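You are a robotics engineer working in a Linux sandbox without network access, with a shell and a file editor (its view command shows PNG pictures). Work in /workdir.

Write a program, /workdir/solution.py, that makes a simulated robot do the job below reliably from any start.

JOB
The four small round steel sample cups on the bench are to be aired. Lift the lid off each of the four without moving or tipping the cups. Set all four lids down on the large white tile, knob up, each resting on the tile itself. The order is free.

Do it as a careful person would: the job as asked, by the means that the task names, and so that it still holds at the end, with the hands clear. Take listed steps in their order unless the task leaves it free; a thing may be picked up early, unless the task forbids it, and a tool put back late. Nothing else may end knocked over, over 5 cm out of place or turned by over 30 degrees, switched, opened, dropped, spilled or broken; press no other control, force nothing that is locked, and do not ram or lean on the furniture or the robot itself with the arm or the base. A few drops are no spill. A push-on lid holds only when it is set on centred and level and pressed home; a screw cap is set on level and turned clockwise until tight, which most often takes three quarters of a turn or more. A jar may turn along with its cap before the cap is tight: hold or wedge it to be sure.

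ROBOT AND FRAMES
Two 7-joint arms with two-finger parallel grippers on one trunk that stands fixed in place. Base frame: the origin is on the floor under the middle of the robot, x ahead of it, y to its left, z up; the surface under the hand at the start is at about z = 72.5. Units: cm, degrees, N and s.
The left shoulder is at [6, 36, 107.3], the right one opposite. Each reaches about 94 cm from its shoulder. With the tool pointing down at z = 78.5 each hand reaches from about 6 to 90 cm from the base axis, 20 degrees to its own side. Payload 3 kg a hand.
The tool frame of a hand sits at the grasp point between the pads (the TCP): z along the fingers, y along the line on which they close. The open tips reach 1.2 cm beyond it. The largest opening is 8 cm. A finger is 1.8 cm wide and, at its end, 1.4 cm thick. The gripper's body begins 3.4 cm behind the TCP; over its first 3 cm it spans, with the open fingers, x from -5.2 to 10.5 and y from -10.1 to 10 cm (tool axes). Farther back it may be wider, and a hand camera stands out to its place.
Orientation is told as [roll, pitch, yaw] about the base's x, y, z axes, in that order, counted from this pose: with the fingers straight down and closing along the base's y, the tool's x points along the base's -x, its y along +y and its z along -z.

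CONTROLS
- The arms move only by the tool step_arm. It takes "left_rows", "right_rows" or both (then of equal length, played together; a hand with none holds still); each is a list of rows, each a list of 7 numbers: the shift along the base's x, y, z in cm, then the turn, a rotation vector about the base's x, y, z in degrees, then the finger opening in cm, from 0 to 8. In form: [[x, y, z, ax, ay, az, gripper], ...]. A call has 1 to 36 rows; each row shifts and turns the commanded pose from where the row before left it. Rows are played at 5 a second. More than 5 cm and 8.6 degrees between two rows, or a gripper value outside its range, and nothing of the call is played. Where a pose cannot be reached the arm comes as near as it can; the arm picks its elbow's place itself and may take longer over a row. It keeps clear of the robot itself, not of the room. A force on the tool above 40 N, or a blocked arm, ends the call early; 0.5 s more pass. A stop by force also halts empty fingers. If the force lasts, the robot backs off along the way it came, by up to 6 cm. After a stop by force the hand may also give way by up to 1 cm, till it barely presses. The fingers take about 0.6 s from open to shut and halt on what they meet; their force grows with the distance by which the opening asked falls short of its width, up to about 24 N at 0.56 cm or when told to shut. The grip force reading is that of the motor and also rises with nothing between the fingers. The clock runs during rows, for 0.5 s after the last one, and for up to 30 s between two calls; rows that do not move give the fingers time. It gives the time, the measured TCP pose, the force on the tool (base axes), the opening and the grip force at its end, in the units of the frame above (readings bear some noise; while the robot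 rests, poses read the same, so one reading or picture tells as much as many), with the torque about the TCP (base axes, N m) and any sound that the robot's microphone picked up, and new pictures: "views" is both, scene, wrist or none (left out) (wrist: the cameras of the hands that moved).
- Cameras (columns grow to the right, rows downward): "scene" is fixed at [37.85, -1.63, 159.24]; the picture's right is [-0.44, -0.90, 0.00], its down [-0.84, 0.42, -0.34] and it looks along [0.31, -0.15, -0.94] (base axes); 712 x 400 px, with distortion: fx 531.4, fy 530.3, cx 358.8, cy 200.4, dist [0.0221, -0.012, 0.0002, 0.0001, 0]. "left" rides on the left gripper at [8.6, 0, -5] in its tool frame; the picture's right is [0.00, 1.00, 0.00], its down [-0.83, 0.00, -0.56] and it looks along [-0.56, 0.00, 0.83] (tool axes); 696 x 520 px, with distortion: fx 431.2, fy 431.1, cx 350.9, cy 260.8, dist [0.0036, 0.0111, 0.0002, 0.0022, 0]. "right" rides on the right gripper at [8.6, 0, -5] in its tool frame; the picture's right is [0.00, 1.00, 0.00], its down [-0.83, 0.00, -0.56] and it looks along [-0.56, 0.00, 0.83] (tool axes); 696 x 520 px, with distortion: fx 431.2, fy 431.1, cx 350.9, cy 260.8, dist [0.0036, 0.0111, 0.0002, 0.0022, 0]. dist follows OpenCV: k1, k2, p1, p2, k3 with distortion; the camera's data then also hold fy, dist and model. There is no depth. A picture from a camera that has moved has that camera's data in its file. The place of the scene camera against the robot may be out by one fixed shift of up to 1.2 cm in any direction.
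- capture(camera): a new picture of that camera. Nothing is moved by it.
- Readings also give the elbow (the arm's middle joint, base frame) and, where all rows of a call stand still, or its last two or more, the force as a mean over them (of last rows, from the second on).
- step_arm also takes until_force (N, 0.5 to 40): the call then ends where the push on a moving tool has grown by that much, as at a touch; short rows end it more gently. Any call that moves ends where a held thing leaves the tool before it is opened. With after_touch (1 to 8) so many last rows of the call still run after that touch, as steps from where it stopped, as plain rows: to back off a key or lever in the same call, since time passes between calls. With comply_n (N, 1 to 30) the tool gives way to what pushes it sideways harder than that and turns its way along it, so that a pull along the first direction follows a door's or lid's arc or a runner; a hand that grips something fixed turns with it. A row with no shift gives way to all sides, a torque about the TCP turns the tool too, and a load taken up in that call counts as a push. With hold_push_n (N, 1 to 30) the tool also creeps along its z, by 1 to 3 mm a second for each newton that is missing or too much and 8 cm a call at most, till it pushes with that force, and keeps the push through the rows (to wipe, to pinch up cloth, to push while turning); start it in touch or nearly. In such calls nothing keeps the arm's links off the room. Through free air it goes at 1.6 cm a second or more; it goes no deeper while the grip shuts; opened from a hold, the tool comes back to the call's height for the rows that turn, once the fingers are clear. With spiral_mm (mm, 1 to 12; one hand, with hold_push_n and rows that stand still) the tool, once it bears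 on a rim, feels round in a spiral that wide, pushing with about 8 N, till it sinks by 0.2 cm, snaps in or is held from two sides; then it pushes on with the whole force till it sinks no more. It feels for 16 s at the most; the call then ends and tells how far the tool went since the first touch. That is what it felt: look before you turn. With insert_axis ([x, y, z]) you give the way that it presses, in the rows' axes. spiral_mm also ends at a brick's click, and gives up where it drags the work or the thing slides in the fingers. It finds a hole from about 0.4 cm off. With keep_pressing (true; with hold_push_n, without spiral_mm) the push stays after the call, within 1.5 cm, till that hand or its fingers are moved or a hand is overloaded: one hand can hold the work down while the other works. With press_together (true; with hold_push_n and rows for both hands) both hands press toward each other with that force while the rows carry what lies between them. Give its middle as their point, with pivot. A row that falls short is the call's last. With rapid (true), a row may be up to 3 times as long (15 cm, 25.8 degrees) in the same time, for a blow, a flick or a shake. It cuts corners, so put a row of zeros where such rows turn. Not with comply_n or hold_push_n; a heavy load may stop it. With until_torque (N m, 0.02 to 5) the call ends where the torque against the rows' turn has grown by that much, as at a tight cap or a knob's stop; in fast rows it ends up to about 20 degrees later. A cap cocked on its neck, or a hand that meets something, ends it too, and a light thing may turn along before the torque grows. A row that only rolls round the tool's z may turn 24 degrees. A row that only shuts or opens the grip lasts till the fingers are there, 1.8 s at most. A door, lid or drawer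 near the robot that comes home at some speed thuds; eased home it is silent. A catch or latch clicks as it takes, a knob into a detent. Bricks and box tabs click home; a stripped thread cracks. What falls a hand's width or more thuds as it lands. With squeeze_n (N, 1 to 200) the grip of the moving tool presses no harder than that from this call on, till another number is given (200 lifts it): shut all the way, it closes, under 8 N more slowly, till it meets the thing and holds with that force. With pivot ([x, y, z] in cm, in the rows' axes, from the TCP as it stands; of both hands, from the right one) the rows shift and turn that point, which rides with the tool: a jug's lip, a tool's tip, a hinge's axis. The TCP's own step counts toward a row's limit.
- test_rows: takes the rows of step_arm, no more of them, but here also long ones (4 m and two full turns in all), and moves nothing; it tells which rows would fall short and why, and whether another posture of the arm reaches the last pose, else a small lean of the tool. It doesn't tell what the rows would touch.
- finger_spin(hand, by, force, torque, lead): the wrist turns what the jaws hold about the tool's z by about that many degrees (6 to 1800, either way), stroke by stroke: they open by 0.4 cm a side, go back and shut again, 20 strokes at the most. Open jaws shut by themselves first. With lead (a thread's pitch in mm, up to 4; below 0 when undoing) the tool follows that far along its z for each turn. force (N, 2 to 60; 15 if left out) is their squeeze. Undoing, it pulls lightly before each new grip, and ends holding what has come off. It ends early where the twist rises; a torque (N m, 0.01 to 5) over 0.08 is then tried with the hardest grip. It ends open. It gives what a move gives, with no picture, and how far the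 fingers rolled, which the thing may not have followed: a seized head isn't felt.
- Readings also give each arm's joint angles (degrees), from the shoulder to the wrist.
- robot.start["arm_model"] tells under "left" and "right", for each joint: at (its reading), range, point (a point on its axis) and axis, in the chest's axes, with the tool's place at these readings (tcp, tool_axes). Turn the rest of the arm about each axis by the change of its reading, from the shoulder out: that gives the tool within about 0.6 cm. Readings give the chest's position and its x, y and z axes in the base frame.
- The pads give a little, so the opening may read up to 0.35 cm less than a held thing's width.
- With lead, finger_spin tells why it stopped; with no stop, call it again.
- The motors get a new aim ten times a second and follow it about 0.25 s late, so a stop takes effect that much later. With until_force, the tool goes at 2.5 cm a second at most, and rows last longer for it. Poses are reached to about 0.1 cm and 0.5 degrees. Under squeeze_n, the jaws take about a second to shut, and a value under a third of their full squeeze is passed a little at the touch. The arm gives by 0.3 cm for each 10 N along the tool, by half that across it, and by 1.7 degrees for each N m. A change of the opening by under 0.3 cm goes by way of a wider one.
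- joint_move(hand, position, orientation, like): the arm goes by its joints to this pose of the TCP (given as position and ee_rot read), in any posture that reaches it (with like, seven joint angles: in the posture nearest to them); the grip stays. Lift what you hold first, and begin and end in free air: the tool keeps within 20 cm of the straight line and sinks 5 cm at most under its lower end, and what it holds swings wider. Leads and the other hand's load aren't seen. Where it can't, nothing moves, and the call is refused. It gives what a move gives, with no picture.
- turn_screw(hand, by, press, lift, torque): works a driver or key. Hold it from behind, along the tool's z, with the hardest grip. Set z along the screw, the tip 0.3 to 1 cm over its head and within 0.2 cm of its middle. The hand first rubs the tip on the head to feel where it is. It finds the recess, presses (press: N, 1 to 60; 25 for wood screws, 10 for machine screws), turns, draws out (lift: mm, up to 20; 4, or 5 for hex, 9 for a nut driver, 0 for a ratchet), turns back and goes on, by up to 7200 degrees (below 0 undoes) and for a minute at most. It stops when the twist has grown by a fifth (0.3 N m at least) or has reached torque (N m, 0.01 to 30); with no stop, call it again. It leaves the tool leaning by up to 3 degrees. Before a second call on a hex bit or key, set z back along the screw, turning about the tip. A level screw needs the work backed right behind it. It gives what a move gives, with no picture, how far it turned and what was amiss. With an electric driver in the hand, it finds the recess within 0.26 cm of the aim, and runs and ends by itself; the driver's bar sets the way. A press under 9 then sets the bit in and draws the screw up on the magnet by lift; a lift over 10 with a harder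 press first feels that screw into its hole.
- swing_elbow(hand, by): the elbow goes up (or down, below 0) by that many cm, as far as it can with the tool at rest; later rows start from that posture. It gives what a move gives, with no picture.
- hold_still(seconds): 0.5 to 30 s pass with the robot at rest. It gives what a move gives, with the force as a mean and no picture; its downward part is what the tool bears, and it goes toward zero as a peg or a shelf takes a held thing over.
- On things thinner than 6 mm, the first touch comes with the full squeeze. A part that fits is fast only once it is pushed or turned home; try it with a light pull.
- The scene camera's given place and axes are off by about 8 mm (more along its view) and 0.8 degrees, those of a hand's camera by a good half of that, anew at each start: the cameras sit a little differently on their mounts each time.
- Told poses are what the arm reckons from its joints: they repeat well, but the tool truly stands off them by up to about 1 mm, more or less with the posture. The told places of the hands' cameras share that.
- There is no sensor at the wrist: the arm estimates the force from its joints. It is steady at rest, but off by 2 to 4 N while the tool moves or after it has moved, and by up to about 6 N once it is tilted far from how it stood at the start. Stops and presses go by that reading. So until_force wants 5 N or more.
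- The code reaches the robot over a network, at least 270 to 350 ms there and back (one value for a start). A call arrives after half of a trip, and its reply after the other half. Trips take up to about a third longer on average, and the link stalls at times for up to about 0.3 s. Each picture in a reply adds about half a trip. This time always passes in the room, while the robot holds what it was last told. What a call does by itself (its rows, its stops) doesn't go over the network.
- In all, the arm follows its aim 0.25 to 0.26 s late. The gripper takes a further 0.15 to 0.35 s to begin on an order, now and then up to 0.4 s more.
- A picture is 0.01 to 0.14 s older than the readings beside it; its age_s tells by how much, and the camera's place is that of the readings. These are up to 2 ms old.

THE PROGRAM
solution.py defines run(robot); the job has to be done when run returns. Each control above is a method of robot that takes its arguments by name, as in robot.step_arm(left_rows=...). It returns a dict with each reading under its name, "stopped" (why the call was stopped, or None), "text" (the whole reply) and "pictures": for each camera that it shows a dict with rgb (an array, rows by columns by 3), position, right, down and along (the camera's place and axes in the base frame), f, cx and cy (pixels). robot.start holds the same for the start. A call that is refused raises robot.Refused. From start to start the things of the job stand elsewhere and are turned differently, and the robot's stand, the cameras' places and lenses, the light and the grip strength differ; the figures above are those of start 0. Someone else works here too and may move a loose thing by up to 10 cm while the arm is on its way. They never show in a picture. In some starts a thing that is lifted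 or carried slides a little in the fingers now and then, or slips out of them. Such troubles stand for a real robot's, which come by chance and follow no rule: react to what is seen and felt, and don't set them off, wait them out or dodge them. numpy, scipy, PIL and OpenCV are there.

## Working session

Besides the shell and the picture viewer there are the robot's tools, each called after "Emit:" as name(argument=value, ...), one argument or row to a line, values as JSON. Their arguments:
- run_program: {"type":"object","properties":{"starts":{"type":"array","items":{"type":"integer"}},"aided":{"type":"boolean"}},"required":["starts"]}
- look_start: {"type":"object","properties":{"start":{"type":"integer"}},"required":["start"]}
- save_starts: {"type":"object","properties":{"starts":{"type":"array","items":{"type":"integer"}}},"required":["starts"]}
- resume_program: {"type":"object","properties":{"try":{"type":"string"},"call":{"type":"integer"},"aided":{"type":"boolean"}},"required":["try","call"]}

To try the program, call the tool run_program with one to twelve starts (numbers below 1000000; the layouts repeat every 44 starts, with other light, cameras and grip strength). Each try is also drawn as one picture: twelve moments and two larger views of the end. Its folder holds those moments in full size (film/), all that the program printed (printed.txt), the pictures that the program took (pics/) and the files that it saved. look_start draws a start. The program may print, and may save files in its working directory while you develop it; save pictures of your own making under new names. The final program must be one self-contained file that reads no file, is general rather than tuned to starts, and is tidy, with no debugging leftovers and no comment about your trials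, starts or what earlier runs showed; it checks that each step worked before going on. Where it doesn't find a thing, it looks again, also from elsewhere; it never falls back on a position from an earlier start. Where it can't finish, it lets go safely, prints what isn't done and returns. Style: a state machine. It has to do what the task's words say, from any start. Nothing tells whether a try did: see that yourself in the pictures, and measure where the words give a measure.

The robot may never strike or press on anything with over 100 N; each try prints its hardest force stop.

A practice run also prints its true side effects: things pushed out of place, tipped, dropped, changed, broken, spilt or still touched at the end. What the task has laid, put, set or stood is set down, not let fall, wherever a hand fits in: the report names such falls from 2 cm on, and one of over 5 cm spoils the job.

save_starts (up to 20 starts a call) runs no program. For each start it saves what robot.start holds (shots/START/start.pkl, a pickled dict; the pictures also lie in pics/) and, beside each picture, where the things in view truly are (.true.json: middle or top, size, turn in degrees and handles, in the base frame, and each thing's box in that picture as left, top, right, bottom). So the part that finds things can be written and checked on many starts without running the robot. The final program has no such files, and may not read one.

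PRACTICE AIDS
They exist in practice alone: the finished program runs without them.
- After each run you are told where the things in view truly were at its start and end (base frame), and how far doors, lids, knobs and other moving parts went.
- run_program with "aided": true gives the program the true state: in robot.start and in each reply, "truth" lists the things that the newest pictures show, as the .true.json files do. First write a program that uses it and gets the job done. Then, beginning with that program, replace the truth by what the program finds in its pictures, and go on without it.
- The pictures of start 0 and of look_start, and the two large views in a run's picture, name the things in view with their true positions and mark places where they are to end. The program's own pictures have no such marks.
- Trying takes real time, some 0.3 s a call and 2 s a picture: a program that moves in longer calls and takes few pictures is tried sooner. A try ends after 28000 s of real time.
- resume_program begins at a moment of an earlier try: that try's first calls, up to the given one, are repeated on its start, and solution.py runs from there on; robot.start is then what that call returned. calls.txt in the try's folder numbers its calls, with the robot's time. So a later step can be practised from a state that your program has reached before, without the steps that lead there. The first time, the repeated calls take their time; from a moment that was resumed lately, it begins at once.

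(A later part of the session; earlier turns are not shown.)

```bash
cd /workdir && wc -l solution.py dev/part1.py dev/part2.py && cat dev/part1.py
```

```text
  905 solution.py
  483 dev/part1.py
  422 dev/part2.py
 1810 total
"""Air the four sample cups: lift each lid by its knob and set it on the white tile.

The program is a state machine (class Job). Lengths are in cm, angles in degrees,
places in the base frame unless a name says otherwise.
"""
from dataclasses import dataclass
from enum import Enum
from functools import cached_property
from itertools import combinations

import cv2
import numpy as np
from scipy.optimize import least_squares
from scipy.spatial.transform import Rotation

UP = np.array([0.0, 0.0, 1.0])
RED, BLUE = 0, 2

# The things of the job.
LID_COUNT = 4
BENCH_Z = 72.5
TILE_HALF = np.array([12.5, 6.5])
TILE_Z = BENCH_Z + 0.6
LID_RADIUS = 3.24
FOOT_RADIUS = 2.3
KNOB_RADIUS = 0.55
RIM_OVER_FOOT = 0.27
KNOB_OVER_RIM = 1.88
RIM_ON_CUP = BENCH_Z + 4.07
RIM_ON_TILE = TILE_Z + RIM_OVER_FOOT
RIM_ON_BENCH = BENCH_Z + RIM_OVER_FOOT
# How a lid may lie: level or, after a fall, propped on the tile's edge or on another lid.
LEVEL = (0, 0)
LEANS = [(x, y) for x in range(-25, 26, 5) for y in range(-25, 26, 5) if np.hypot(x, y) < 30]

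# What a picture has to show.
MIN_RIM_SCORE = 0.3
MIN_LID_SCORE = 0.27
MIN_GLINT = 0.025
MIN_GLINT_ON_CUP = 0.036
MIN_TILE_OUTLINE = 0.45

# Four places on the tile, along and across it, that leave room between the lids and to the edges.
SPOTS = np.array([[-8.4, -2.5], [-2.8, 2.5], [2.8, -2.5], [8.4, 2.5]])
SPOT_RADIUS = 1.2
LID_SPACING = 2 * LID_RADIUS + 0.2

# Handling. The hand leans away from the water bath, which stands close behind the cups.
HAND_PITCH = -20.0
TRAVEL_Z = 104.0
TCP_OVER_RIM = 2.8
LIFT = 1.5
CARRY_RIM_Z = RIM_ON_CUP + 0.8
ROW_CLEARANCE = 7.5
MAX_SLIDE = 1.0
WIDE, ROUND_KNOB, SHUT = 8.0, 2.3, 0.0
KNOB_WIDTHS = (0.6, 1.5)
TOUCH_N = 6.0
EASY_REACH = (40.0, 80.0)
HIGH_REACH = 73.0
UPRIGHT_JOINTS = [0.0, 5.0, 0.0, 140.0, 0.0, 35.0, 0.0]
MAX_ATTEMPTS = 14

# A hand camera's nominal mount in the tool frame: place, and rows right, down, along.
MOUNT_PLACE = np.array([8.63, 0.0, -5.02])
MOUNT_AXES = np.array([[0.0, 1.0, 0.0], [-0.8268, 0.0, -0.5625], [-0.5625, 0.0, 0.8268]])
# Three sides of a pad's dark flank, in tool axes with y counted from the pad's face.
PAD_EDGES = np.array([[[0.85, 0.10, 1.149], [0.85, 0.85, 1.149]],
                      [[0.88, 0.947, 0.85], [0.88, 0.947, -0.31]],
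                      [[0.88, 0.80, -0.40], [0.88, 0.10, -0.40]]])


# ---------------------------------------------------------------- geometry

def unit(vectors):
    return vectors / np.maximum(np.linalg.norm(vectors, axis=-1, keepdims=True), 1e-9)


def bearing(angle):
    """The level unit vector(s) at this angle from the base's x."""
    angle = np.radians(angle)
    return np.stack([np.cos(angle), np.sin(angle), np.zeros_like(angle)], -1)


def angle_of(vector):
    return float(np.degrees(np.arctan2(vector[1], vector[0])))


def at_height(point, z):
    return np.array([point[0], point[1], z], float)


def apart(a, b):
    """Distance(s) as seen from above."""
    return np.linalg.norm(np.asarray(a)[..., :2] - np.asarray(b)[..., :2], axis=-1)


def apart_from_line(point, start, end):
    """Distance, as seen from above, to the stretch from start to end."""
    return float(apart(np.linspace(start, end, 100), point).min())


def attitude(pitch, yaw):
    return Rotation.from_euler("xyz", [0.0, pitch, yaw], degrees=True)


def row_heading(cups):
    """The direction, away from the robot, across the line that most of the cups stand on."""
    lines = []
    for a, b in combinations(cups, 2):
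        across = unit(np.cross(UP, b - a))
        across *= np.sign(across @ a)
        lines.append((sum(abs((cup - a) @ across) < 1.5 for cup in cups), apart(a, b), angle_of(across)))
    return max(lines)[2]


@dataclass
class Tile:
    centre: np.ndarray
    angle: float

    @property
    def axes(self):
        return bearing(np.array([self.angle, self.angle + 90.0]))

    def to_base(self, spots):
        return self.centre + np.asarray(spots) @ self.axes

    def to_spot(self, points):
        return (np.asarray(points) - self.centre) @ self.axes.T

    def inset(self, point):
        """How far a point lies within the nearest edge; below zero if outside."""
        return float(np.min(TILE_HALF - np.abs(self.to_spot(point))))

    def off_spots(self, point):
        return float(apart(self.to_base(SPOTS), point).min())

    def outline(self):
        """Points along the top's edges, and the outward direction at each."""
        spots, outward = [], []
        for axis, sign in ((0, -1), (0, 1), (1, -1), (1, 1)):
            out, along = sign * np.eye(2)[axis], np.eye(2)[1 - axis]
            reach = TILE_HALF[1 - axis] - 0.5
            for s in np.arange(-reach, reach + 0.01, 0.4):
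                spots.append(out * TILE_HALF + s * along)
                outward.append(out)
        return self.to_base(spots), np.array(outward) @ self.axes


class Lid:
    """A lid that lies knob up.

    place: the middle of its rim, at the height that this has when the lid lies level.
    lean: its turn from level, about x and y."""

    def __init__(self, place, lean=LEVEL):
        self.place, self.lean = place, lean
        self.on_cup = place[2] == RIM_ON_CUP
        self.tilt = float(np.hypot(*lean))
        self.axes = Rotation.from_rotvec([*lean, 0], degrees=True).as_matrix().T
        self.rim = place + FOOT_RADIUS * np.sin(np.radians(self.tilt)) * UP
        self.knob = self.rim + KNOB_OVER_RIM * self.axes[2]
        self.low_side = place + 5.0 * at_height(self.axes[2], 0.0)

    def outline(self, angles=range(0, 360, 6)):
        """Points on the rim, and its direction at each."""
        outward = bearing(angles) @ self.axes
        return self.rim + LID_RADIUS * outward, np.cross(self.axes[2], outward)

    def is_among(self, lids):
        return any(apart(self.rim, other.rim) < LID_RADIUS for other in lids)


# ---------------------------------------------------------------- seeing

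def sample(image, pixels):
    grid = pixels.reshape(-1, pixels.shape[-2], 2).astype(np.float32)
    values = cv2.remap(image, grid, None, cv2.INTER_LINEAR, borderMode=cv2.BORDER_REPLICATE)
    return values.reshape(pixels.shape[:-1] + image.shape[2:])


def slopes(image):
    return cv2.Sobel(image, -1, 1, 0) / 8, cv2.Sobel(image, -1, 0, 1) / 8


class View:
    """A picture with its camera. mount: the camera's shift and turn from its told pose."""

    def __init__(self, picture, mount=None):
        self.rgb = cv2.GaussianBlur(np.asarray(picture["rgb"], np.float32), (0, 0), 0.8)
        self.tone = np.sqrt(self.rgb + 20)
        self.told_place = np.array(picture["position"], float)
        self.told_axes = Rotation.from_matrix(
            [picture["right"], picture["down"], picture["along"]]).as_matrix()
        self.focal = np.array([picture["f"], picture.get("fy", picture["f"])])
        self.middle = np.array([picture["cx"], picture["cy"]])
        self.distortion = np.array(picture.get("dist", np.zeros(5)), float)
        self.set_mount(np.zeros(6) if mount is None else mount)

    @cached_property
    def edge_field(self):
        """Each pixel's edge strength, 0 to 1, times the cosine and sine of twice the edge's normal."""
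        gx, gy = slopes(self.tone)
        energy = np.sum(gx * gx + gy * gy, 2, keepdims=True) + 1e-6
        twice = np.dstack([np.sum(gx * gx - gy * gy, 2), np.sum(2 * gx * gy, 2)]) / energy
        return twice * np.tanh(np.sqrt(energy))

    def set_mount(self, mount):
        self.place = self.told_place + mount[:3] @ self.told_axes
        self.axes = Rotation.from_rotvec(mount[3:], degrees=True).as_matrix().T @ self.told_axes

    def tool_pose(self):
        """TCP and axes (as columns) of the hand that carries this camera."""
        axes = self.told_axes.T @ MOUNT_AXES
        return self.told_place - axes @ MOUNT_PLACE, axes

    def project(self, points):
        local = (np.asarray(points, float) - self.place) @ self.axes.T
        x, y = (np.clip(local[..., i] / np.maximum(local[..., 2], 1e-3), -1.5, 1.5) for i in (0, 1))
        k1, k2, p1, p2, k3 = self.distortion
        r = x * x + y * y
        gain = 1 + r * (k1 + r * (k2 + r * k3))
        bent = np.stack([x * gain + 2 * p1 * x * y + p2 * (r + 2 * x * x),
                         y * gain + 2 * p2 * x * y + p1 * (r + 2 * y * y)], -1)
        return bent * self.focal + self.middle

    def holds(self, pixels):
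        return np.all((pixels > 3) & (pixels < np.array(self.rgb.shape[1::-1]) - 4), axis=-1)

    def pixels_per_cm(self, points):
        return self.focal[0] / np.maximum((points - self.place) @ self.axes[2], 5.0)

    def across(self, points, tangents):
        """Pixels of points on edges, and the picture's direction across each edge."""
        pixels = self.project(points)
        along = unit(self.project(points + 0.02 * tangents) - pixels)
        return pixels, along[..., ::-1] * [1, -1]

    def slant(self, point):
        return np.degrees(np.arctan2(apart(self.place, point), self.place[2] - point[2]))

    def on_level(self, points, z):
        """Where the lines of sight through points meet that height."""
        rays = points - self.place
        return self.place + rays * (z - self.place[2]) / rays[..., 2:]

    def from_above(self, centre, half, cell):
        """The level square round centre: its points, their tone, and which are in the picture."""
        steps = np.arange(-half, half, cell)
        points = centre + np.dstack(np.meshgrid(steps, steps)) @ np.eye(2, 3)
        pixels = self.project(points)
        return points, sample(self.tone, pixels), self.holds(pixels)

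    def edges_near(self, points, tangents, reach, channel=None):
        """The sharpest step within reach (cm) of each edge point: pixels, directions, found.

        With a colour channel, only steps where it brightens toward the tangent's left count."""
        pixels, normals = self.across(points, tangents)
        limit = np.maximum(reach * self.pixels_per_cm(points), 2.0)
        offsets = np.arange(-np.ceil(limit.max()) - 1.5, np.ceil(limit.max()) + 1.6, 0.25)
        profiles = sample(self.tone, pixels[:, None] + normals[:, None] * offsets[:, None])
        change, offsets = profiles[:, 8:] - profiles[:, :-8], offsets[4:-4]
        steps = np.linalg.norm(change, axis=2) if channel is None else change[..., channel]
        crest = (steps >= np.roll(steps, 1, 1)) & (steps >= np.roll(steps, -1, 1))
        steps = np.where(crest & (np.abs(offsets) <= limit[:, None]), steps, 0)
        hits = pixels + normals * offsets[steps.argmax(1), None]
        return hits, normals, (steps.max(1) > 0.7) & self.holds(hits) & self.holds(pixels)


def fit_edges(view, model, start, reaches, prior, channel=None):
    """Fit the values of model(values) -> (points, tangents, weights) to the picture's edges.

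    Gives the values, and for each model point whether an edge bears it out."""
    values = np.array(start, float)
    for reach in reaches:
        points, tangents, weights = model(values)
        hits, normals, found = view.edges_near(points, tangents, reach, channel)

        def misses(trial):
            return np.sum((view.project(model(trial)[0]) - hits) * normals, 1) * weights

        def softened(trial):
            miss = misses(trial)[found]
            return np.r_[np.sign(miss) * np.sqrt(np.log1p(miss ** 2)), prior(trial)]

        values = least_squares(softened, values, max_nfev=30).x
    return values, found & (np.abs(misses(values)) < 1.6)


def pad_outline(view, opening, count):
    share = np.linspace(0, 1, count)[None, :, None]
    points = (PAD_EDGES[:, :1] * (1 - share) + PAD_EDGES[:, 1:] * share).reshape(-1, 3)
    points[:, 1] += opening / 2
    tangents = np.repeat(unit(PAD_EDGES[:, 1] - PAD_EDGES[:, 0]), count, 0)
    tcp, axes = view.tool_pose()
    mirror = np.array([1, -1, 1])
    return tcp + np.r_[points, points * mirror] @ axes.T, np.r_[tangents, -tangents * mirror] @ axes.T


class MountFinder:
    """Works out how a hand camera truly sits, from where its pictures show the two pads."""

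    PICTURES = 7

    def __init__(self):
        sideways, depth = np.arange(-1.4, 1.41, 0.05), np.arange(-1.8, 1.81, 0.1)
        z, y, x = np.meshgrid(depth, sideways, sideways, indexing="ij")
        self.shifts = np.stack([x, y, z], -1).reshape(len(depth), -1, 3)
        self.scores = np.zeros(self.shifts.shape[:2])
        self.shots = []
        self.mount = np.zeros(6)
        self.sure = False

    def add(self, picture, opening):
        if self.sure and len(self.shots) >= self.PICTURES:
            return
        view = View(picture)
        self.shots.append((view, opening))
        points, tangents = pad_outline(view, opening, 4)
        normals = view.across(points, tangents)[1]
        gradient = np.dstack(slopes(cv2.GaussianBlur(view.tone[..., BLUE], (0, 0), 1.5)))
        for scores, shifts in zip(self.scores, self.shifts):
            seen = sample(gradient, view.project(points - (shifts @ view.told_axes)[:, None]))
            scores += np.tanh(np.sum(seen * normals, 2) / 0.3).mean(1)
        start = np.r_[self.shifts.reshape(-1, 3)[self.scores.argmax()], 0, 0, 0]
        fits = [self.refine(start, *shot) for shot in self.shots]
        good = [mount for mount, borne in fits if borne.mean() > 0.5]
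        self.sure = len(good) >= 2
        if good:
            self.mount = np.median(good, axis=0)

    @staticmethod
    def refine(start, view, opening):
        points, tangents = pad_outline(view, opening, 12)

        def model(mount):
            view.set_mount(mount)
            return points, tangents, 1.0

        return fit_edges(view, model, start, (0.1, 0.06), lambda m: m[3:] * [20, 10, 2], BLUE)


def fit_tile(view, guess):
    """The tile near a guess, and the share of its outline that is borne out."""
    points, outward = guess.outline()
    # Where the camera sees the tile's flank, the step may be at the flank's top or foot.
    flank = np.sum((view.place - points) * outward, 1) > 0
    weights = np.where(flank, 3.0 / view.pixels_per_cm(points), 1.0)

    def model(values):
        edge, out = Tile(at_height(values, TILE_Z), values[2]).outline()
        return edge - 0.3 * flank[:, None] * UP, np.cross(UP, out), weights

    start = np.r_[guess.centre[:2], guess.angle]
    values, borne = fit_edges(view, model, start, (0.6, 0.3), lambda v: v - start, RED)
    return Tile(at_height(values, TILE_Z), values[2]), borne.mean()


def find_tile(view, around, half):
    """Search for a white oblong of the tile's size on a darker ground; None if there is none."""
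    cell = 0.4
    points, tone, seen = view.from_above(at_height(around, TILE_Z), half, cell)
    gx, gy = slopes(cv2.GaussianBlur(tone.min(2), (0, 0), 0.8))
    gain = (seen / np.maximum(np.hypot(gx, gy), 0.7)).astype(np.float32)
    size = int(np.linalg.norm(TILE_HALF) / cell) + 1
    best = []
    for angle in np.arange(0.0, 180.0, 3.0):
        edge, outward = Tile(np.zeros(3), angle).outline()
        columns, rows = np.round(edge[:, :2] / cell).astype(int).T + size
        kernel = np.zeros((2 * size + 1, 2 * size + 1, 2), np.float32)
        np.add.at(kernel, (rows, columns), -outward[:, :2] / len(edge))
        scores = sum(cv2.filter2D(g * gain, -1, kernel[..., i].copy(), borderType=cv2.BORDER_CONSTANT)
                     for i, g in enumerate((gx, gy)))
        best.append((scores.max(), Tile(points.reshape(-1, 3)[scores.argmax()], angle)))
    tile, borne = fit_tile(view, max(best, key=lambda entry: entry[0])[1])
    return tile if borne > MIN_TILE_OUTLINE else None


def rim_candidates(view, centre, half):
    """The middles of what may be level circles of a lid's size, at centre's height."""
    cell = 0.15
    points, tone, seen = view.from_above(centre, half, cell)
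    gx, gy = slopes(cv2.GaussianBlur(tone, (0, 0), 0.6))
    gain = (seen / (np.sum(gx * gx + gy * gy, 2) + 0.3 ** 2)).astype(np.float32)
    size = int(LID_RADIUS / cell) + 3
    x, y = np.meshgrid(*[np.arange(-size, size + 1)] * 2)
    ring = np.exp(-0.5 * ((np.hypot(x, y) - LID_RADIUS / cell) / 0.6) ** 2)
    ring, twice = ring / ring.sum(), 2 * np.arctan2(y, x)
    scores = sum(cv2.filter2D(field * gain, -1, ring * wave, borderType=cv2.BORDER_CONSTANT)
                 for field, wave in ((np.sum(gx * gx - gy * gy, 2), np.cos(twice)),
                                     (np.sum(2 * gx * gy, 2), np.sin(twice))))
    peaks = (scores >= cv2.dilate(scores, np.ones((size, size), np.uint8))) & (scores > MIN_RIM_SCORE)
    return points[peaks]


def shows_knob(view, lid):
    """Whether there is fine contrast in all directions at the knob's place; an open cup has little."""
    x, y = np.meshgrid(*[np.arange(-1.0, 1.01, 0.06)] * 2)
    pixels = view.project(lid.knob) + np.dstack([x, y]) * view.pixels_per_cm(lid.knob)
    patch = cv2.GaussianBlur(np.log(sample(view.rgb, pixels).mean(2) + 20), (0, 0), 1.0)
    gradients = np.dstack(slopes(patch))[np.hypot(x, y) < 0.6]
    glint = np.sqrt(max(np.linalg.eigvalsh(np.cov(gradients.T))[0], 0))
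    return glint > (MIN_GLINT_ON_CUP if lid.on_cup else MIN_GLINT)


def match_lid(view, guess, reach, leans):
    """The lid near a guess whose rim and knob lie best on the picture's edges, and its score."""
    steps = np.arange(-reach, reach + 0.01, 0.08)
    shifts = np.dstack(np.meshgrid(steps, steps)).reshape(-1, 1, 2)
    ring = bearing(range(0, 360, 18))[:, :2]

    def seen_at(point, lean):
        """The lid with that lean whose middle shows where the point does."""
        return Lid(at_height(view.on_level(point, Lid(guess.place, lean).rim[2]), guess.place[2]), lean)

    matches = []
    for lean in leans:
        lid = seen_at(guess.rim, lean)
        pixels, normals = view.across(*lid.outline())
        pixels = np.r_[pixels, view.project(lid.knob) + ring * KNOB_RADIUS * view.pixels_per_cm(lid.knob)]
        x, y = np.r_[normals, ring].T
        edges = sample(view.edge_field, pixels + shifts * view.pixels_per_cm(lid.rim))
        scores = np.tensordot(edges, np.c_[x * x - y * y, 2 * x * y]) / len(pixels) - 0.003 * lid.tilt
        matches.append((seen_at(lid.rim + shifts[scores.argmax(), 0] @ view.axes[:2], lean), scores.max()))
    return max(matches, key=lambda match: match[1])


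def fit_lid(view, guess):
    """Refine a lid's pose; also gives the share of the rim's near half that is borne out."""
    turn = np.arange(-180.0, 180.0, 4.0)
    turn = turn[np.abs(turn) <= (180 if view.slant(guess.rim) < 45 else 110)]
    angles = angle_of(view.place - guess.rim) + turn
    start = np.r_[guess.place[:2], guess.lean]
    leeway = np.repeat([1.0, 5.0 if guess.tilt > 1 else 0.01], 2)

    def lid(values):
        return Lid(at_height(values, guess.place[2]), values[2:])

    values, borne = fit_edges(view, lambda v: (*lid(v).outline(angles), 1.0), start, (0.18, 0.1),
                              lambda v: (v - start) / leeway)
    return lid(values), borne[np.abs(turn) <= 90].mean()


def lid_matches(view, tile, around, half):
    """All that looks like a lid on a cup, the tile or the bench, as (lid, score)."""
    for z in (RIM_ON_CUP, RIM_ON_TILE, RIM_ON_BENCH):
        side = 1 if z == RIM_ON_TILE else -1
        for middle in rim_candidates(view, at_height(around, z), half):
            if side * tile.inset(view.on_level(middle, RIM_ON_TILE)) < -2.0:
                continue
            level = z == RIM_ON_CUP or tile.off_spots(middle) < SPOT_RADIUS
            lid, score = match_lid(view, Lid(middle), 1.2, [LEVEL] if level else LEANS)
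            if score > MIN_LID_SCORE and side * tile.inset(lid.low_side) > 0:
                # A ring of a lid's dome can pass for the rim of a lid lower down.
                yield lid, score + 0.06 * lid.on_cup


def find_lids(view, tile, around, radius):
    """The lids round a place, surest first. Of matches on one line of sight, the best counts."""
    matches = []
    for lid, _ in sorted(lid_matches(view, tile, around, radius + 8.0), key=lambda match: -match[1]):
        if all(apart(view.on_level(lid.rim, other.rim[2]), other.rim) > LID_RADIUS for other in matches):
            matches.append(lid)
    lids = [fit_lid(view, lid)[0] for lid in matches
            if apart(lid.rim, around) < radius and view.holds(view.project(lid.outline()[0])).all()]
    return [lid for lid in lids if shows_knob(view, lid)]


def in_plain_view(view, lid):
    """Whether this lid would show whole in a hand camera's picture, clear of the fingers."""
    pixels = view.project(lid.outline()[0])
    return view.holds(pixels).all() and pixels[:, 1].max() < 0.7 * len(view.rgb) and view.slant(lid.rim) < 48


def spot_is_free(view, held_rim):
    """Whether bare tile shows under a held lid: nothing blue like the bench, and no sharp edge."""
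    points, tone, seen = view.from_above(at_height(held_rim, TILE_Z), LID_RADIUS + 0.5, 0.1)
    unhidden = apart(view.on_level(points, held_rim[2] - MAX_SLIDE), held_rim) > LID_RADIUS + 0.6
    spot = seen & unhidden & (apart(points, held_rim) < LID_RADIUS)
    gx, gy = slopes(cv2.GaussianBlur(tone, (0, 0), 1.0))
    bare = (np.sum(gx * gx + gy * gy, 2) < 1.0) & (tone[..., RED] > 0.92 * tone[..., BLUE])
    return spot.any() and bare[spot].mean() > 0.95
```

```bash
cd /workdir && cat dev/part2.py
```

```text
# ---------------------------------------------------------------- moving

class Arm:
    """One arm with its gripper and camera. A pose is a pair of place and attitude."""

    def __init__(self, robot, name, side):
        self.robot, self.name, self.side = robot, name, side
        self.shoulder = np.array([6.0, 36.0 * side, 0.0])
        self.parking = (np.array([30.0, 52.0 * side, TRAVEL_Z]), attitude(0, 0))
        self.reply = robot.start
        self.pose = self.read_pose()
        self.opening = WIDE
        self.camera = MountFinder()
        self.camera.add(robot.start["pictures"][name], self.read("gripper_width"))

    def read(self, reading):
        return np.array(self.reply[f"{self.name}_{reading}"], float)

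    def read_pose(self):
        return self.read("position"), Rotation.from_euler("xyz", self.read("ee_rot"), degrees=True)

    @property
    def holds_knob(self):
        return self.opening == SHUT and KNOB_WIDTHS[0] < self.read("gripper_width") < KNOB_WIDTHS[1]

    @property
    def is_high(self):
        return self.pose[0][2] > TRAVEL_Z - 3

    def at_ease(self, place):
        """Whether the arm works here neither folded up nor stretched out."""
        return EASY_REACH[0] < apart(self.shoulder, place) < EASY_REACH[1]

    def rows(self, poses, stride, swing):
        """Rows that lead through the poses, none of them over stride (cm) or swing (degrees)."""
        rows = []
        for start, end in zip([self.pose] + poses, poses):
            shift, turn = end[0] - start[0], (end[1] * start[1].inv()).as_rotvec(degrees=True)
            count = int(max(np.linalg.norm(shift) / stride, np.linalg.norm(turn) / swing)) + 1
            rows += [np.r_[shift / count, turn / count, self.opening].tolist()] * count
        return rows

    def play(self, rows, **options):
        self.reply = self.robot.step_arm(**{f"{self.name}_rows": rows}, **options)

    def reaches(self, poses):
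        reply = self.robot.test_rows(**{f"{self.name}_rows": self.rows(poses, 200.0, 180.0)})
        return "short" not in reply["text"]

    def follow(self, poses, stride=4.0, **options):
        """Go through the poses; gives the distance that is left to the last one."""
        rows = self.rows(poses, stride, 7.0)
        for first in range(0, len(rows), 36):
            self.play(rows[first:first + 36], **options)
            if self.reply["stopped"]:
                break
        left = float(np.linalg.norm(self.read("position") - poses[-1][0]))
        fell_short = self.reply["stopped"] or "out of reach" in self.reply["text"] or left > 0.6
        self.pose = self.read_pose() if fell_short else poses[-1]
        return left if fell_short else 0.0

    def go_to_height(self, z, stride=4.0, **options):
        return self.follow([(at_height(self.pose[0], z), self.pose[1])], stride, **options)

    def feel_down_to(self, z):
        """Sink till that height or a touch; gives the height that is left."""
        return self.go_to_height(z, 0.5, until_force=TOUCH_N)

    def grip(self, opening):
        self.opening = opening
        self.play([[0.0] * 6 + [opening]])

    def high_over(self, place):
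        """The point at travelling height over a place or, if that is too far, nearer the shoulder."""
        too_far = max(apart(self.shoulder, place) - HIGH_REACH, 0)
        return at_height(place, TRAVEL_Z) - too_far * bearing(angle_of(place - self.shoulder))

    def travel(self, place, turn):
        """Go high over a place, rising first so as to pass over all that stands on the bench."""
        for _ in range(3):
            left = self.follow([(self.high_over(self.pose[0]), turn), (self.high_over(place), turn)])
            if not left or self.reply["stopped"]:
                break

    def unwind(self):
        """In free air, bring a twisted arm back toward the upright posture, which reaches best."""
        if not self.is_high or abs(self.read("joint angles")[2]) < 40:
            return
        try:
            self.reply = self.robot.joint_move(
                hand=self.name, position=self.pose[0].tolist(), like=UPRIGHT_JOINTS,
                orientation=self.pose[1].as_euler("xyz", degrees=True).tolist())
        except self.robot.Refused:
            return
        self.pose = self.read_pose()

    def look(self):
        """A view from the hand. Its camera data also tell the hand's pose, finer than a reading."""
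        picture = self.robot.capture(camera=self.name)["pictures"][self.name]
        if self.opening != SHUT and abs(self.read("gripper_width") - self.opening) < 0.1:
            self.camera.add(picture, self.opening)
        view = View(picture, self.camera.mount)
        place, axes = view.tool_pose()
        self.pose = place, Rotation.from_matrix(axes @ np.diag([-1.0, 1.0, -1.0]))
        return view


# ---------------------------------------------------------------- the job

class State(Enum):
    """Each state is named for the method of Job that carries it out and gives the next one."""

    CLEAR_VIEW = "clear_view"
    SEEK_TILE = "seek_tile"
    SURVEY = "survey"
    CHOOSE = "choose"
    APPROACH = "approach"
    AIM = "aim"
    GRASP = "grasp"
    CARRY = "carry"
    SET_DOWN = "set_down"
    PUT_BACK = "put_back"
    RELEASE = "release"
    FINISH = "finish"
    END = "end"


class Job:
    def __init__(self, robot):
        self.robot = robot
        self.arms = [Arm(robot, "right", -1), Arm(robot, "left", 1)]
        self.arm = self.arms[0]  # the one at work; the other is parked
        self.tile = None
        self.cups = []  # each as the lid that was first seen on it
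        self.lids = []
        self.lid = None  # the one that is being moved, as it lay
        self.goal = None  # the hand's pose over that lid's spot on the tile
        self.tried = []  # the lid of each attempt
        self.tile_searches = 0

    def run(self):
        state = State.CLEAR_VIEW
        while state is not State.END:
            try:
                state = getattr(self, state.value)()
            except self.robot.Refused as refusal:
                print(f"The robot refused a call in {state.name}: {refusal}")
                state = State.END if state is State.FINISH else State.FINISH
        self.report()

    # States

    def clear_view(self):
        for arm in self.arms:
            arm.travel(*arm.parking)
        return State.SEEK_TILE

    def seek_tile(self):
        """Find the tile roughly: with the scene camera or, failing that, with the hands'."""
        self.tile_searches += 1
        for view in self.wide_views():
            self.tile = find_tile(view, np.array([55.0, 0.0]), 60.0)
            if self.tile:
                self.use(self.arm_nearest_tile())
                return State.SURVEY
        return State.FINISH

    def survey(self):
        """Measure the tile and the lids from above, looking round till all lids are known."""
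        view = self.measure_tile()
        if view is None:
            self.tile = None
            return State.CLEAR_VIEW if self.tile_searches < 4 else State.FINISH
        self.note_lids(view)
        leftward = bearing(self.heading + 90)
        side = -1 if sum((cup.rim - self.tile.centre) @ leftward for cup in self.cups) < 0 else 1
        for ahead, aside in ((0, 18), (0, -18), (4, 0), (0, 34), (0, -34), (-16, 12), (-16, -12)):
            if len(self.lids) == LID_COUNT:
                break
            self.note_lids(self.look_from_above(ahead, aside * side))
        return State.CHOOSE

    def choose(self):
        """Pick the next lid, a free spot for it and an arm that reaches both."""
        if len(self.tried) >= MAX_ATTEMPTS:
            return State.FINISH
        for lid, arm, spot in self.moves():
            for turn in (0, -30 * arm.side):
                goal = at_height(spot, CARRY_RIM_Z + TCP_OVER_RIM), attitude(HAND_PITCH, self.heading + turn)
                if arm.reaches(self.whole_way(lid, goal)):
                    self.use(arm)
                    self.lid, self.goal = lid, goal
                    self.tried.append(lid)
                    return State.APPROACH
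        return State.FINISH

    def approach(self):
        """Go to the lid and find it again from close by."""
        self.lids.remove(self.lid)
        self.arm.opening = ROUND_KNOB
        if self.arm.follow(self.way_in(self.lid)):
            return self.trouble("the hand did not get to the lid", State.SURVEY)
        found = [lid for lid in find_lids(self.arm.look(), self.tile, self.lid.rim, 6.0)
                 if self.before_row(lid) > -LID_RADIUS and not lid.is_among(self.lids)]
        if not found:
            return self.trouble("the lid is not where it was seen", State.SURVEY)
        lid = min(found, key=lambda lid: apart(lid.rim, self.lid.rim))
        if np.linalg.norm(lid.rim - self.lid.rim) > 2.5:
            self.lids.append(lid)
            return self.trouble("the lid lies a little way from where it was seen", State.CHOOSE)
        self.lid = lid
        return State.AIM

    def aim(self):
        """Measure the lid once more from just above its knob."""
        left = self.arm.follow([self.pose_at(self.lid, 2.6, 0.5)], 2.0)
        view = self.arm.look()
        self.lid, borne = fit_lid(view, match_lid(view, self.lid, 0.48, [self.lid.lean])[0])
        if left or borne < 0.35 or not shows_knob(view, self.lid):
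            return self.trouble("the lid is not under the hand", State.SURVEY)
        return State.GRASP

    def grasp(self):
        poses = [self.pose_at(self.lid, 1.2), self.pose_at(self.lid, -self.height_doubt)]
        if self.arm.follow(poses, 0.5, until_force=TOUCH_N) > 0.55 + 2 * self.height_doubt:
            return self.trouble("the fingers met something above the knob", State.RELEASE)
        self.arm.grip(SHUT)
        if not self.arm.holds_knob:
            return self.trouble("the fingers did not shut on a knob", State.RELEASE)
        return State.CARRY

    def carry(self):
        lifted, *onward = self.way_over(self.lid, self.goal)
        left = self.arm.follow([lifted], 0.6)
        if self.arm.holds_knob and not left:
            left = self.arm.follow(onward, 2.0)
        if not self.arm.holds_knob:
            return self.trouble("the lid slipped out of the fingers", State.RELEASE)
        if left:
            return self.trouble("the hand did not get to the tile", State.PUT_BACK)
        if not spot_is_free(self.arm.look(), self.goal[0] - TCP_OVER_RIM * UP):
            return self.trouble("there is no bare tile under the lid", State.PUT_BACK)
        return State.SET_DOWN

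    def set_down(self):
        beyond = 0.2 + self.height_doubt
        left = self.arm.feel_down_to(RIM_ON_TILE + TCP_OVER_RIM - beyond)
        if self.arm.holds_knob and left > beyond + MAX_SLIDE + 0.2:
            return self.trouble("the lid met something above the tile", State.PUT_BACK)
        return State.RELEASE

    def put_back(self):
        """Return the held lid to where it lay, the one place that is known to take it."""
        way = self.way_over(self.lid, self.arm.pose)
        self.arm.follow(way[::-1], 2.0)
        if self.arm.holds_knob:
            self.arm.feel_down_to(self.lid.rim[2] + TCP_OVER_RIM - self.height_doubt)
        return State.RELEASE

    def release(self):
        self.let_go()
        return State.SURVEY

    def finish(self):
        if self.arm.holds_knob:
            self.arm.feel_down_to(RIM_ON_BENCH + TCP_OVER_RIM)
        if not self.arm.is_high:
            self.let_go()
            self.arm.travel(*self.arm.pose)
        return State.END

    # Steps that the states share

    @staticmethod
    def trouble(what, state):
        print(f"Trying again: {what}.")
        return state

    def report(self):
        if self.tile is None:
            print("Not done: the white tile was not found.")
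            return
        astray = [lid for lid in self.lids if not self.rests_on_tile(lid)]
        for x, y, _ in (lid.rim for lid in astray):
            print(f"Not done: the lid at x {x:.0f}, y {y:.0f} does not rest on the tile.")
        if len(self.lids) < LID_COUNT:
            print(f"Not done: {LID_COUNT - len(self.lids)} of the lids could not be found knob up.")
        elif not astray:
            print("Done: all four lids rest on the tile, knob up.")

    def use(self, arm):
        if arm is not self.arm:
            self.arm.travel(*self.arm.parking)
            self.arm = arm

    def let_go(self):
        self.arm.grip(ROUND_KNOB)
        if self.arm.read("gripper_width") < ROUND_KNOB - 0.5:
            self.arm.grip(ROUND_KNOB)
        self.arm.go_to_height(self.arm.pose[0][2] + 3.0, 1.1)

    def wide_views(self):
        """Views of the bench, each taken only when the one before has not served."""
        for _ in range(2):
            yield View(self.robot.capture(camera="scene")["pictures"]["scene"])
        for arm in self.arms:
            self.use(arm)
            for aside, yaw in ((35, 20), (25, 0), (0, 0)):
                arm.travel(np.array([32.0, aside * arm.side, TRAVEL_Z]), attitude(0, yaw * arm.side))
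                yield arm.look()

    def look_from_above(self, ahead, aside):
        place = self.tile.centre + ahead * bearing(self.heading) + aside * bearing(self.heading + 90)
        self.arm.opening = WIDE
        self.arm.travel(place, attitude(0, self.heading))
        return self.arm.look()

    def measure_tile(self):
        """Update the tile from over it; gives the view that showed it, or None."""
        for _ in range(3):
            view = self.look_from_above(-5, 0)
            tile = find_tile(view, self.tile.centre, 32.0)
            if tile is None:
                return None
            self.tile = tile
            if view.holds(view.project(tile.outline()[0])).mean() > 0.9:
                break
            self.use(self.arm_nearest_tile())
        self.arm.unwind()
        return view

    def note_lids(self, view):
        """Take in the lids that a view shows, and keep those that it could not have shown."""
        seen = [lid for lid in find_lids(view, self.tile, self.arm.pose[0], 34.0)
                if self.before_row(lid) > -LID_RADIUS and view.slant(lid.rim) < 55]
        unseen = [lid for lid in self.lids if not in_plain_view(view, lid) and not lid.is_among(seen)]
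        self.lids = (seen + unseen)[:LID_COUNT]
        self.cups += [lid for lid in seen if lid.on_cup and not lid.is_among(self.cups)]

    # Planning

    @property
    def heading(self):
        """The direction in which the hand faces the cups; across the tile till they are known."""
        cups = [cup.rim for cup in self.cups]
        return row_heading(cups if len(cups) > 1 else self.tile.to_base([[0, 0], [1, 0]]))

    @property
    def height_doubt(self):
        """How far the lid's height may be misjudged; the hand feels that much farther for it."""
        return 0.0 if self.lid.on_cup else 0.3

    def arm_nearest_tile(self):
        return min(self.arms, key=lambda arm: apart(arm.shoulder, self.tile.centre))

    def before_row(self, lid):
        """How far a lid lies in front of the row of cups."""
        if len(self.cups) < 2:
            return np.inf
        return max((cup.rim - lid.rim) @ bearing(self.heading) for cup in self.cups)

    def others(self, lid):
        return [other for other in self.lids if other is not lid]

    def rests_on_tile(self, lid):
        return (self.tile.inset(lid.rim) > LID_RADIUS - 0.2
                and all(apart(lid.rim, other.rim) > 2 * LID_RADIUS for other in self.others(lid)))

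    def free_spots(self, lid):
        return [spot for spot in self.tile.to_base(SPOTS)
                if all(apart(spot, other.rim) > LID_SPACING for other in self.others(lid))]

    def lids_to_move(self):
        """The lids that are not on a spot yet or, if they find no room, those in their way."""
        lids = [lid for lid in self.lids
                if self.tile.off_spots(lid.rim) > SPOT_RADIUS or not self.rests_on_tile(lid)]
        if lids and not any(self.free_spots(lid) for lid in lids):
            return [lid for lid in self.lids if self.tile.off_spots(lid.rim) > SPOT_RADIUS / 2]
        return lids

    def moves(self):
        """Each choice of lid, arm and spot, best first. An arm works from its own side inward."""
        def rank(move):
            lid, arm, spot = move
            inward = bearing(self.heading - 90 * arm.side)
            attempts = sum(apart(lid.rim, old.rim) < 1.5 for old in self.tried)
            astray = 0 if lid.on_cup else self.tile.off_spots(lid.rim)
            return (attempts, -astray, not (arm.at_ease(lid.rim) and arm.at_ease(spot)), arm is not self.arm,
                    lid.rim @ inward, spot @ inward)

        return sorted(((lid, arm, spot) for lid in self.lids_to_move() for arm in self.arms
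                       for spot in self.free_spots(lid)), key=rank)

    def pose_at(self, lid, higher=0.0, back=0.0):
        """The pose that grips this lid's knob, or one higher and farther back."""
        place = lid.knob + (TCP_OVER_RIM - KNOB_OVER_RIM + higher) * UP - back * bearing(self.heading)
        return place, attitude(HAND_PITCH, self.heading)

    def way_in(self, lid):
        """High over the bench, then down to where the hand's camera sees the lid well."""
        place, leaning = self.pose_at(lid, back=8.0)
        return [(at_height(place, TRAVEL_Z), leaning), self.pose_at(lid, 9.0, 3.0)]

    def way_over(self, lid, goal):
        """Up, out of the row and low over the bench to the goal, with room for the lid to slide."""
        rise = RIM_ON_CUP + LIFT - lid.place[2]
        clear = self.pose_at(lid, rise, max(ROW_CLEARANCE - self.before_row(lid), 0))
        way = [self.pose_at(lid, rise), clear, (at_height(goal[0], CARRY_RIM_Z + TCP_OVER_RIM), goal[1])]
        blocked = any(other.on_cup and apart_from_line(other.rim, clear[0], goal[0]) < LID_SPACING
                      for other in self.others(lid))
        return [(place + 3.0 * blocked * UP, turn) for place, turn in way]

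    def whole_way(self, lid, goal):
        """The poses for moving one lid, with a little to spare."""
        down_and_up = [(at_height(goal[0], RIM_ON_BENCH + TCP_OVER_RIM + z), goal[1]) for z in (0, 6)]
        return self.way_in(lid) + [self.pose_at(lid, -0.5, -0.5)] + self.way_over(lid, goal) + down_and_up


def run(robot):
    Job(robot).run()
```

```bash
cd /workdir && cat dev/trace.py; echo ------; cat dev/lint.py; echo ------; cat dev/awkward.py; echo -----; cat dev/plan.py; echo ----; cat dev/tr.sh; ls dev runs
```

```text
def _trace():
    np.set_printoptions(precision=2, suppress=True, linewidth=200)
    log = open("trace.txt", "w", buffering=1)
    def wrap(cls, name, tell):
        f = getattr(cls, name)
        def g(self, *a, **k):
            r = f(self, *a, **k); print(name, *tell(self, r), file=log); return r
        setattr(cls, name, g)
    for st in State:
        if st is not State.END:
            wrap(Job, st.value, lambda j, r: ("=>", r.name, j.arm.name, j.tile, [np.r_[l.rim, l.tilt].round(2).tolist() for l in j.lids], j.lid and np.r_[j.lid.rim, j.lid.tilt]))
    for name in ("play", "unwind"):
        wrap(Arm, name, lambda a, r: (a.name, a.reply["time_s"], *[a.read(k) for k in ("position", "ee_rot", "gripper_width", "contact_force", "joint angles")],
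             [l for l in a.reply["text"].split("\n") if not l.startswith(("left_", "right_", "chest", "time_s")) and "joints allow" not in l]))
_trace()
------
import re,ast,builtins
s=open('/workdir/solution.py').read();t=ast.parse(s)
defined={n.name for n in ast.walk(t) if isinstance(n,(ast.FunctionDef,ast.ClassDef))}|{n.attr for n in ast.walk(t) if isinstance(n,ast.Attribute) and isinstance(n.ctx,ast.Store)}|{n.id for n in ast.walk(t) if isinstance(n,ast.Name) and isinstance(n.ctx,ast.Store)}|{n.arg for n in ast.walk(t) if isinstance(n,ast.arg)}|{n.asname or n.name for n in ast.walk(t) if isinstance(n,ast.alias)}
defined|={n.name for n in ast.walk(t) if isinstance(n,ast.ExceptHandler) and n.name}
print('undefined attrs',set(re.findall(r'\b(?:self|arm|view|tile|State)\.(\w+)',s))-defined)
print('undefined names',{n.id for n in ast.walk(t) if isinstance(n,ast.Name)}-defined-set(dir(builtins)))
print('used once',[d for d in defined if len(re.findall(r'\b'+d+r'\b',s))<2])
print('long lines',[i+1 for i,l in enumerate(s.split('\n')) if len(l)>110],len(s.split('\n')))
------


# ---- development only: lay lids at awkward places and record views with the truth
import pickle
def run(robot):
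    j=Job(robot); LOG=[]
    rng=np.random.default_rng(int(abs(robot.start["pictures"]["scene"]["rgb"].astype(int).sum())%2**31))
    j.clear_view(); j.seek_tile(); j.survey()
    def snap(tag,target=None):
        a=j.arm; r=robot.capture(camera=a.name); p=r["pictures"][a.name]
        T=[t for t in r["truth"] if "cup" in t["name"] or "tile" in t["name"]]
        LOG.append(dict(tag=tag,pic=p,mount=a.camera.mount.copy(),truth=T,tile=(j.tile.centre,j.tile.angle),target=target,heading=j.heading))
        return [t for t in T if "cup lid" in t["name"]]
    placed=[]
    for kind in ("good","onlid","edge",rng.choice(["edge","cup","cup"])):
        j.lids=[l for l in j.lids if l[2]==RIM_ON_CUP]
        if j.choose() is not State.AIM or j.aim() is not State.GRASP or j.grasp() is not State.CARRY: print("skip",kind); continue
        a=j.arm; far=np.sign(j.tile.axes[1]@bearing(j.heading))
        if kind=="good": p=j.tile.to_base([rng.choice([-1,1])*3.5,-far*1.5]); first=p
        if kind=="onlid": p=first+rng.uniform(1.5,5.8)*bearing(angle_of(first-j.tile.centre)+rng.uniform(-60,60))
        if kind=="edge":
            for _ in range(200):
                p=j.tile.to_base([rng.uniform(-12,12),far*(6.5+rng.uniform(0.1,2.6))])
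                if all(apart(p,q)>7 for q in placed+j.cups): break
        if kind=="cup": p=j.lid-rng.uniform(0.8,5.5)*bearing(j.heading)
        up=j.pose_at(j.lid,LIFT)
        if kind=="cup": a.follow([up,(at_height(p,up[0][2]),up[1])],1.0)
        else: a.follow(j.way_over(j.lid,(p,up[1])),2.0)
        if kind=="good": a.feel_down_to(RIM_ON_TILE+TCP_OVER_RIM-.2)
        j.let_go(); placed.append(p); print(kind,np.round(p,1))
        a.travel(*a.pose)
    j.look_from_above(-5,0); L=snap("survey")
    for ah,asd in ((0,14),(0,-14),(4,0)):
        j.look_from_above(ah,asd); L+=[t for t in snap("survey") if all(apart(t["centre"],u["centre"])>.5 for u in L)]
    for t in L:
        print(t["name"],t["centre"],t["tilt"],t["foot_top_z"])
        if t["tilt"]<2: continue
        lid=np.array(t["centre"])-UP; j.arm.opening=ROUND_KNOB
        if not j.arm.reaches(j.way_in(lid)): j.use([a for a in j.arms if a is not j.arm][0]); j.arm.opening=ROUND_KNOB
        j.arm.follow(j.way_in(lid)); snap("aim",t)
        j.arm.follow([j.pose_at(lid,2.7,.5)],2.0); snap("near",t)
        j.arm.travel(*j.arm.pose)
    pickle.dump(LOG,open("log.pkl","wb"))
-----
import sys,json,glob; sys.path.insert(0,'/workdir')
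from solution import *
def layout(s):
    T={}
    for f in glob.glob(f'/workdir/shots/{s}/pics/*.true.json'):
        d=json.load(open(f));d=d if isinstance(d,list) else d.get('things',d)
        for t in d:
            if 'cup lid' in t['name'] or 'white tile' in t['name']:T[tuple(t['centre'])]=t
    return [t for t in T.values() if 'lid' in t['name']],[t for t in T.values() if 'tile' in t['name']]
if __name__=='__main__':
    print([(s,len(layout(s)[0]),len(layout(s)[1])) for s in range(44) if len(layout(s)[0])<4 or not layout(s)[1]])
----
#!/bin/bash
# tr.sh run pattern before after : compact trace excerpt
sed 's/Tile(centre=array//; s/angle=np.float64(\([0-9]*\.[0-9]\)[0-9]*)/\1/; s/  */ /g; s/the force on the tool changed by as much as was asked.*/TOUCH/' /workdir/runs/$1/trace.txt | grep -B${3:-0} -A${4:-0} -- "$2" | cut -c1-${5:-230}
dev:
M.pkl
R.pkl
aided.py
awkward.py
ba.py
cam.py
cases.py
data.py
fing.py
lib.py
lidv.py
lint.py
m1.png
m2.png
mont.py
mounts.pkl
o1.txt
o2.txt
part1.py
part1_level.py
part2.py
part2_level.py
plan.py
replay.py
showlog.py
summ.py
t1.py
t10.py
t11.py
t12.py
t13.py
t14.py
t15.py
t16.py
t17.py
t2.py
t3.py
t4.py
t5.py
t6.py
t7.py
t8.py
t9.py
tilted.py
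tr.sh
trace.py
vis0.py

runs:
004_start2
005_start0
006_start1
006_start11
006_start15
006_start17
006_start22
006_start28
006_start3
006_start34
006_start40
006_start42
006_start5
006_start7
007_start22
008_start22
009_start22
010_start51
010_start66
010_start78
010_start84
011_start66
012_start110
012_start45
012_start50
012_start51
012_start55
012_start59
012_start61
012_start72
012_start77
012_start78
012_start84
012_start86
013_start78
013_start84
014_start110
014_start122
014_start50
014_start51
014_start55
014_start59
014_start61
014_start72
014_start77
014_start83
014_start84
014_start86
015_start0
015_start1
015_start11
015_start17
015_start2
015_start3
015_start42
015_start5
```

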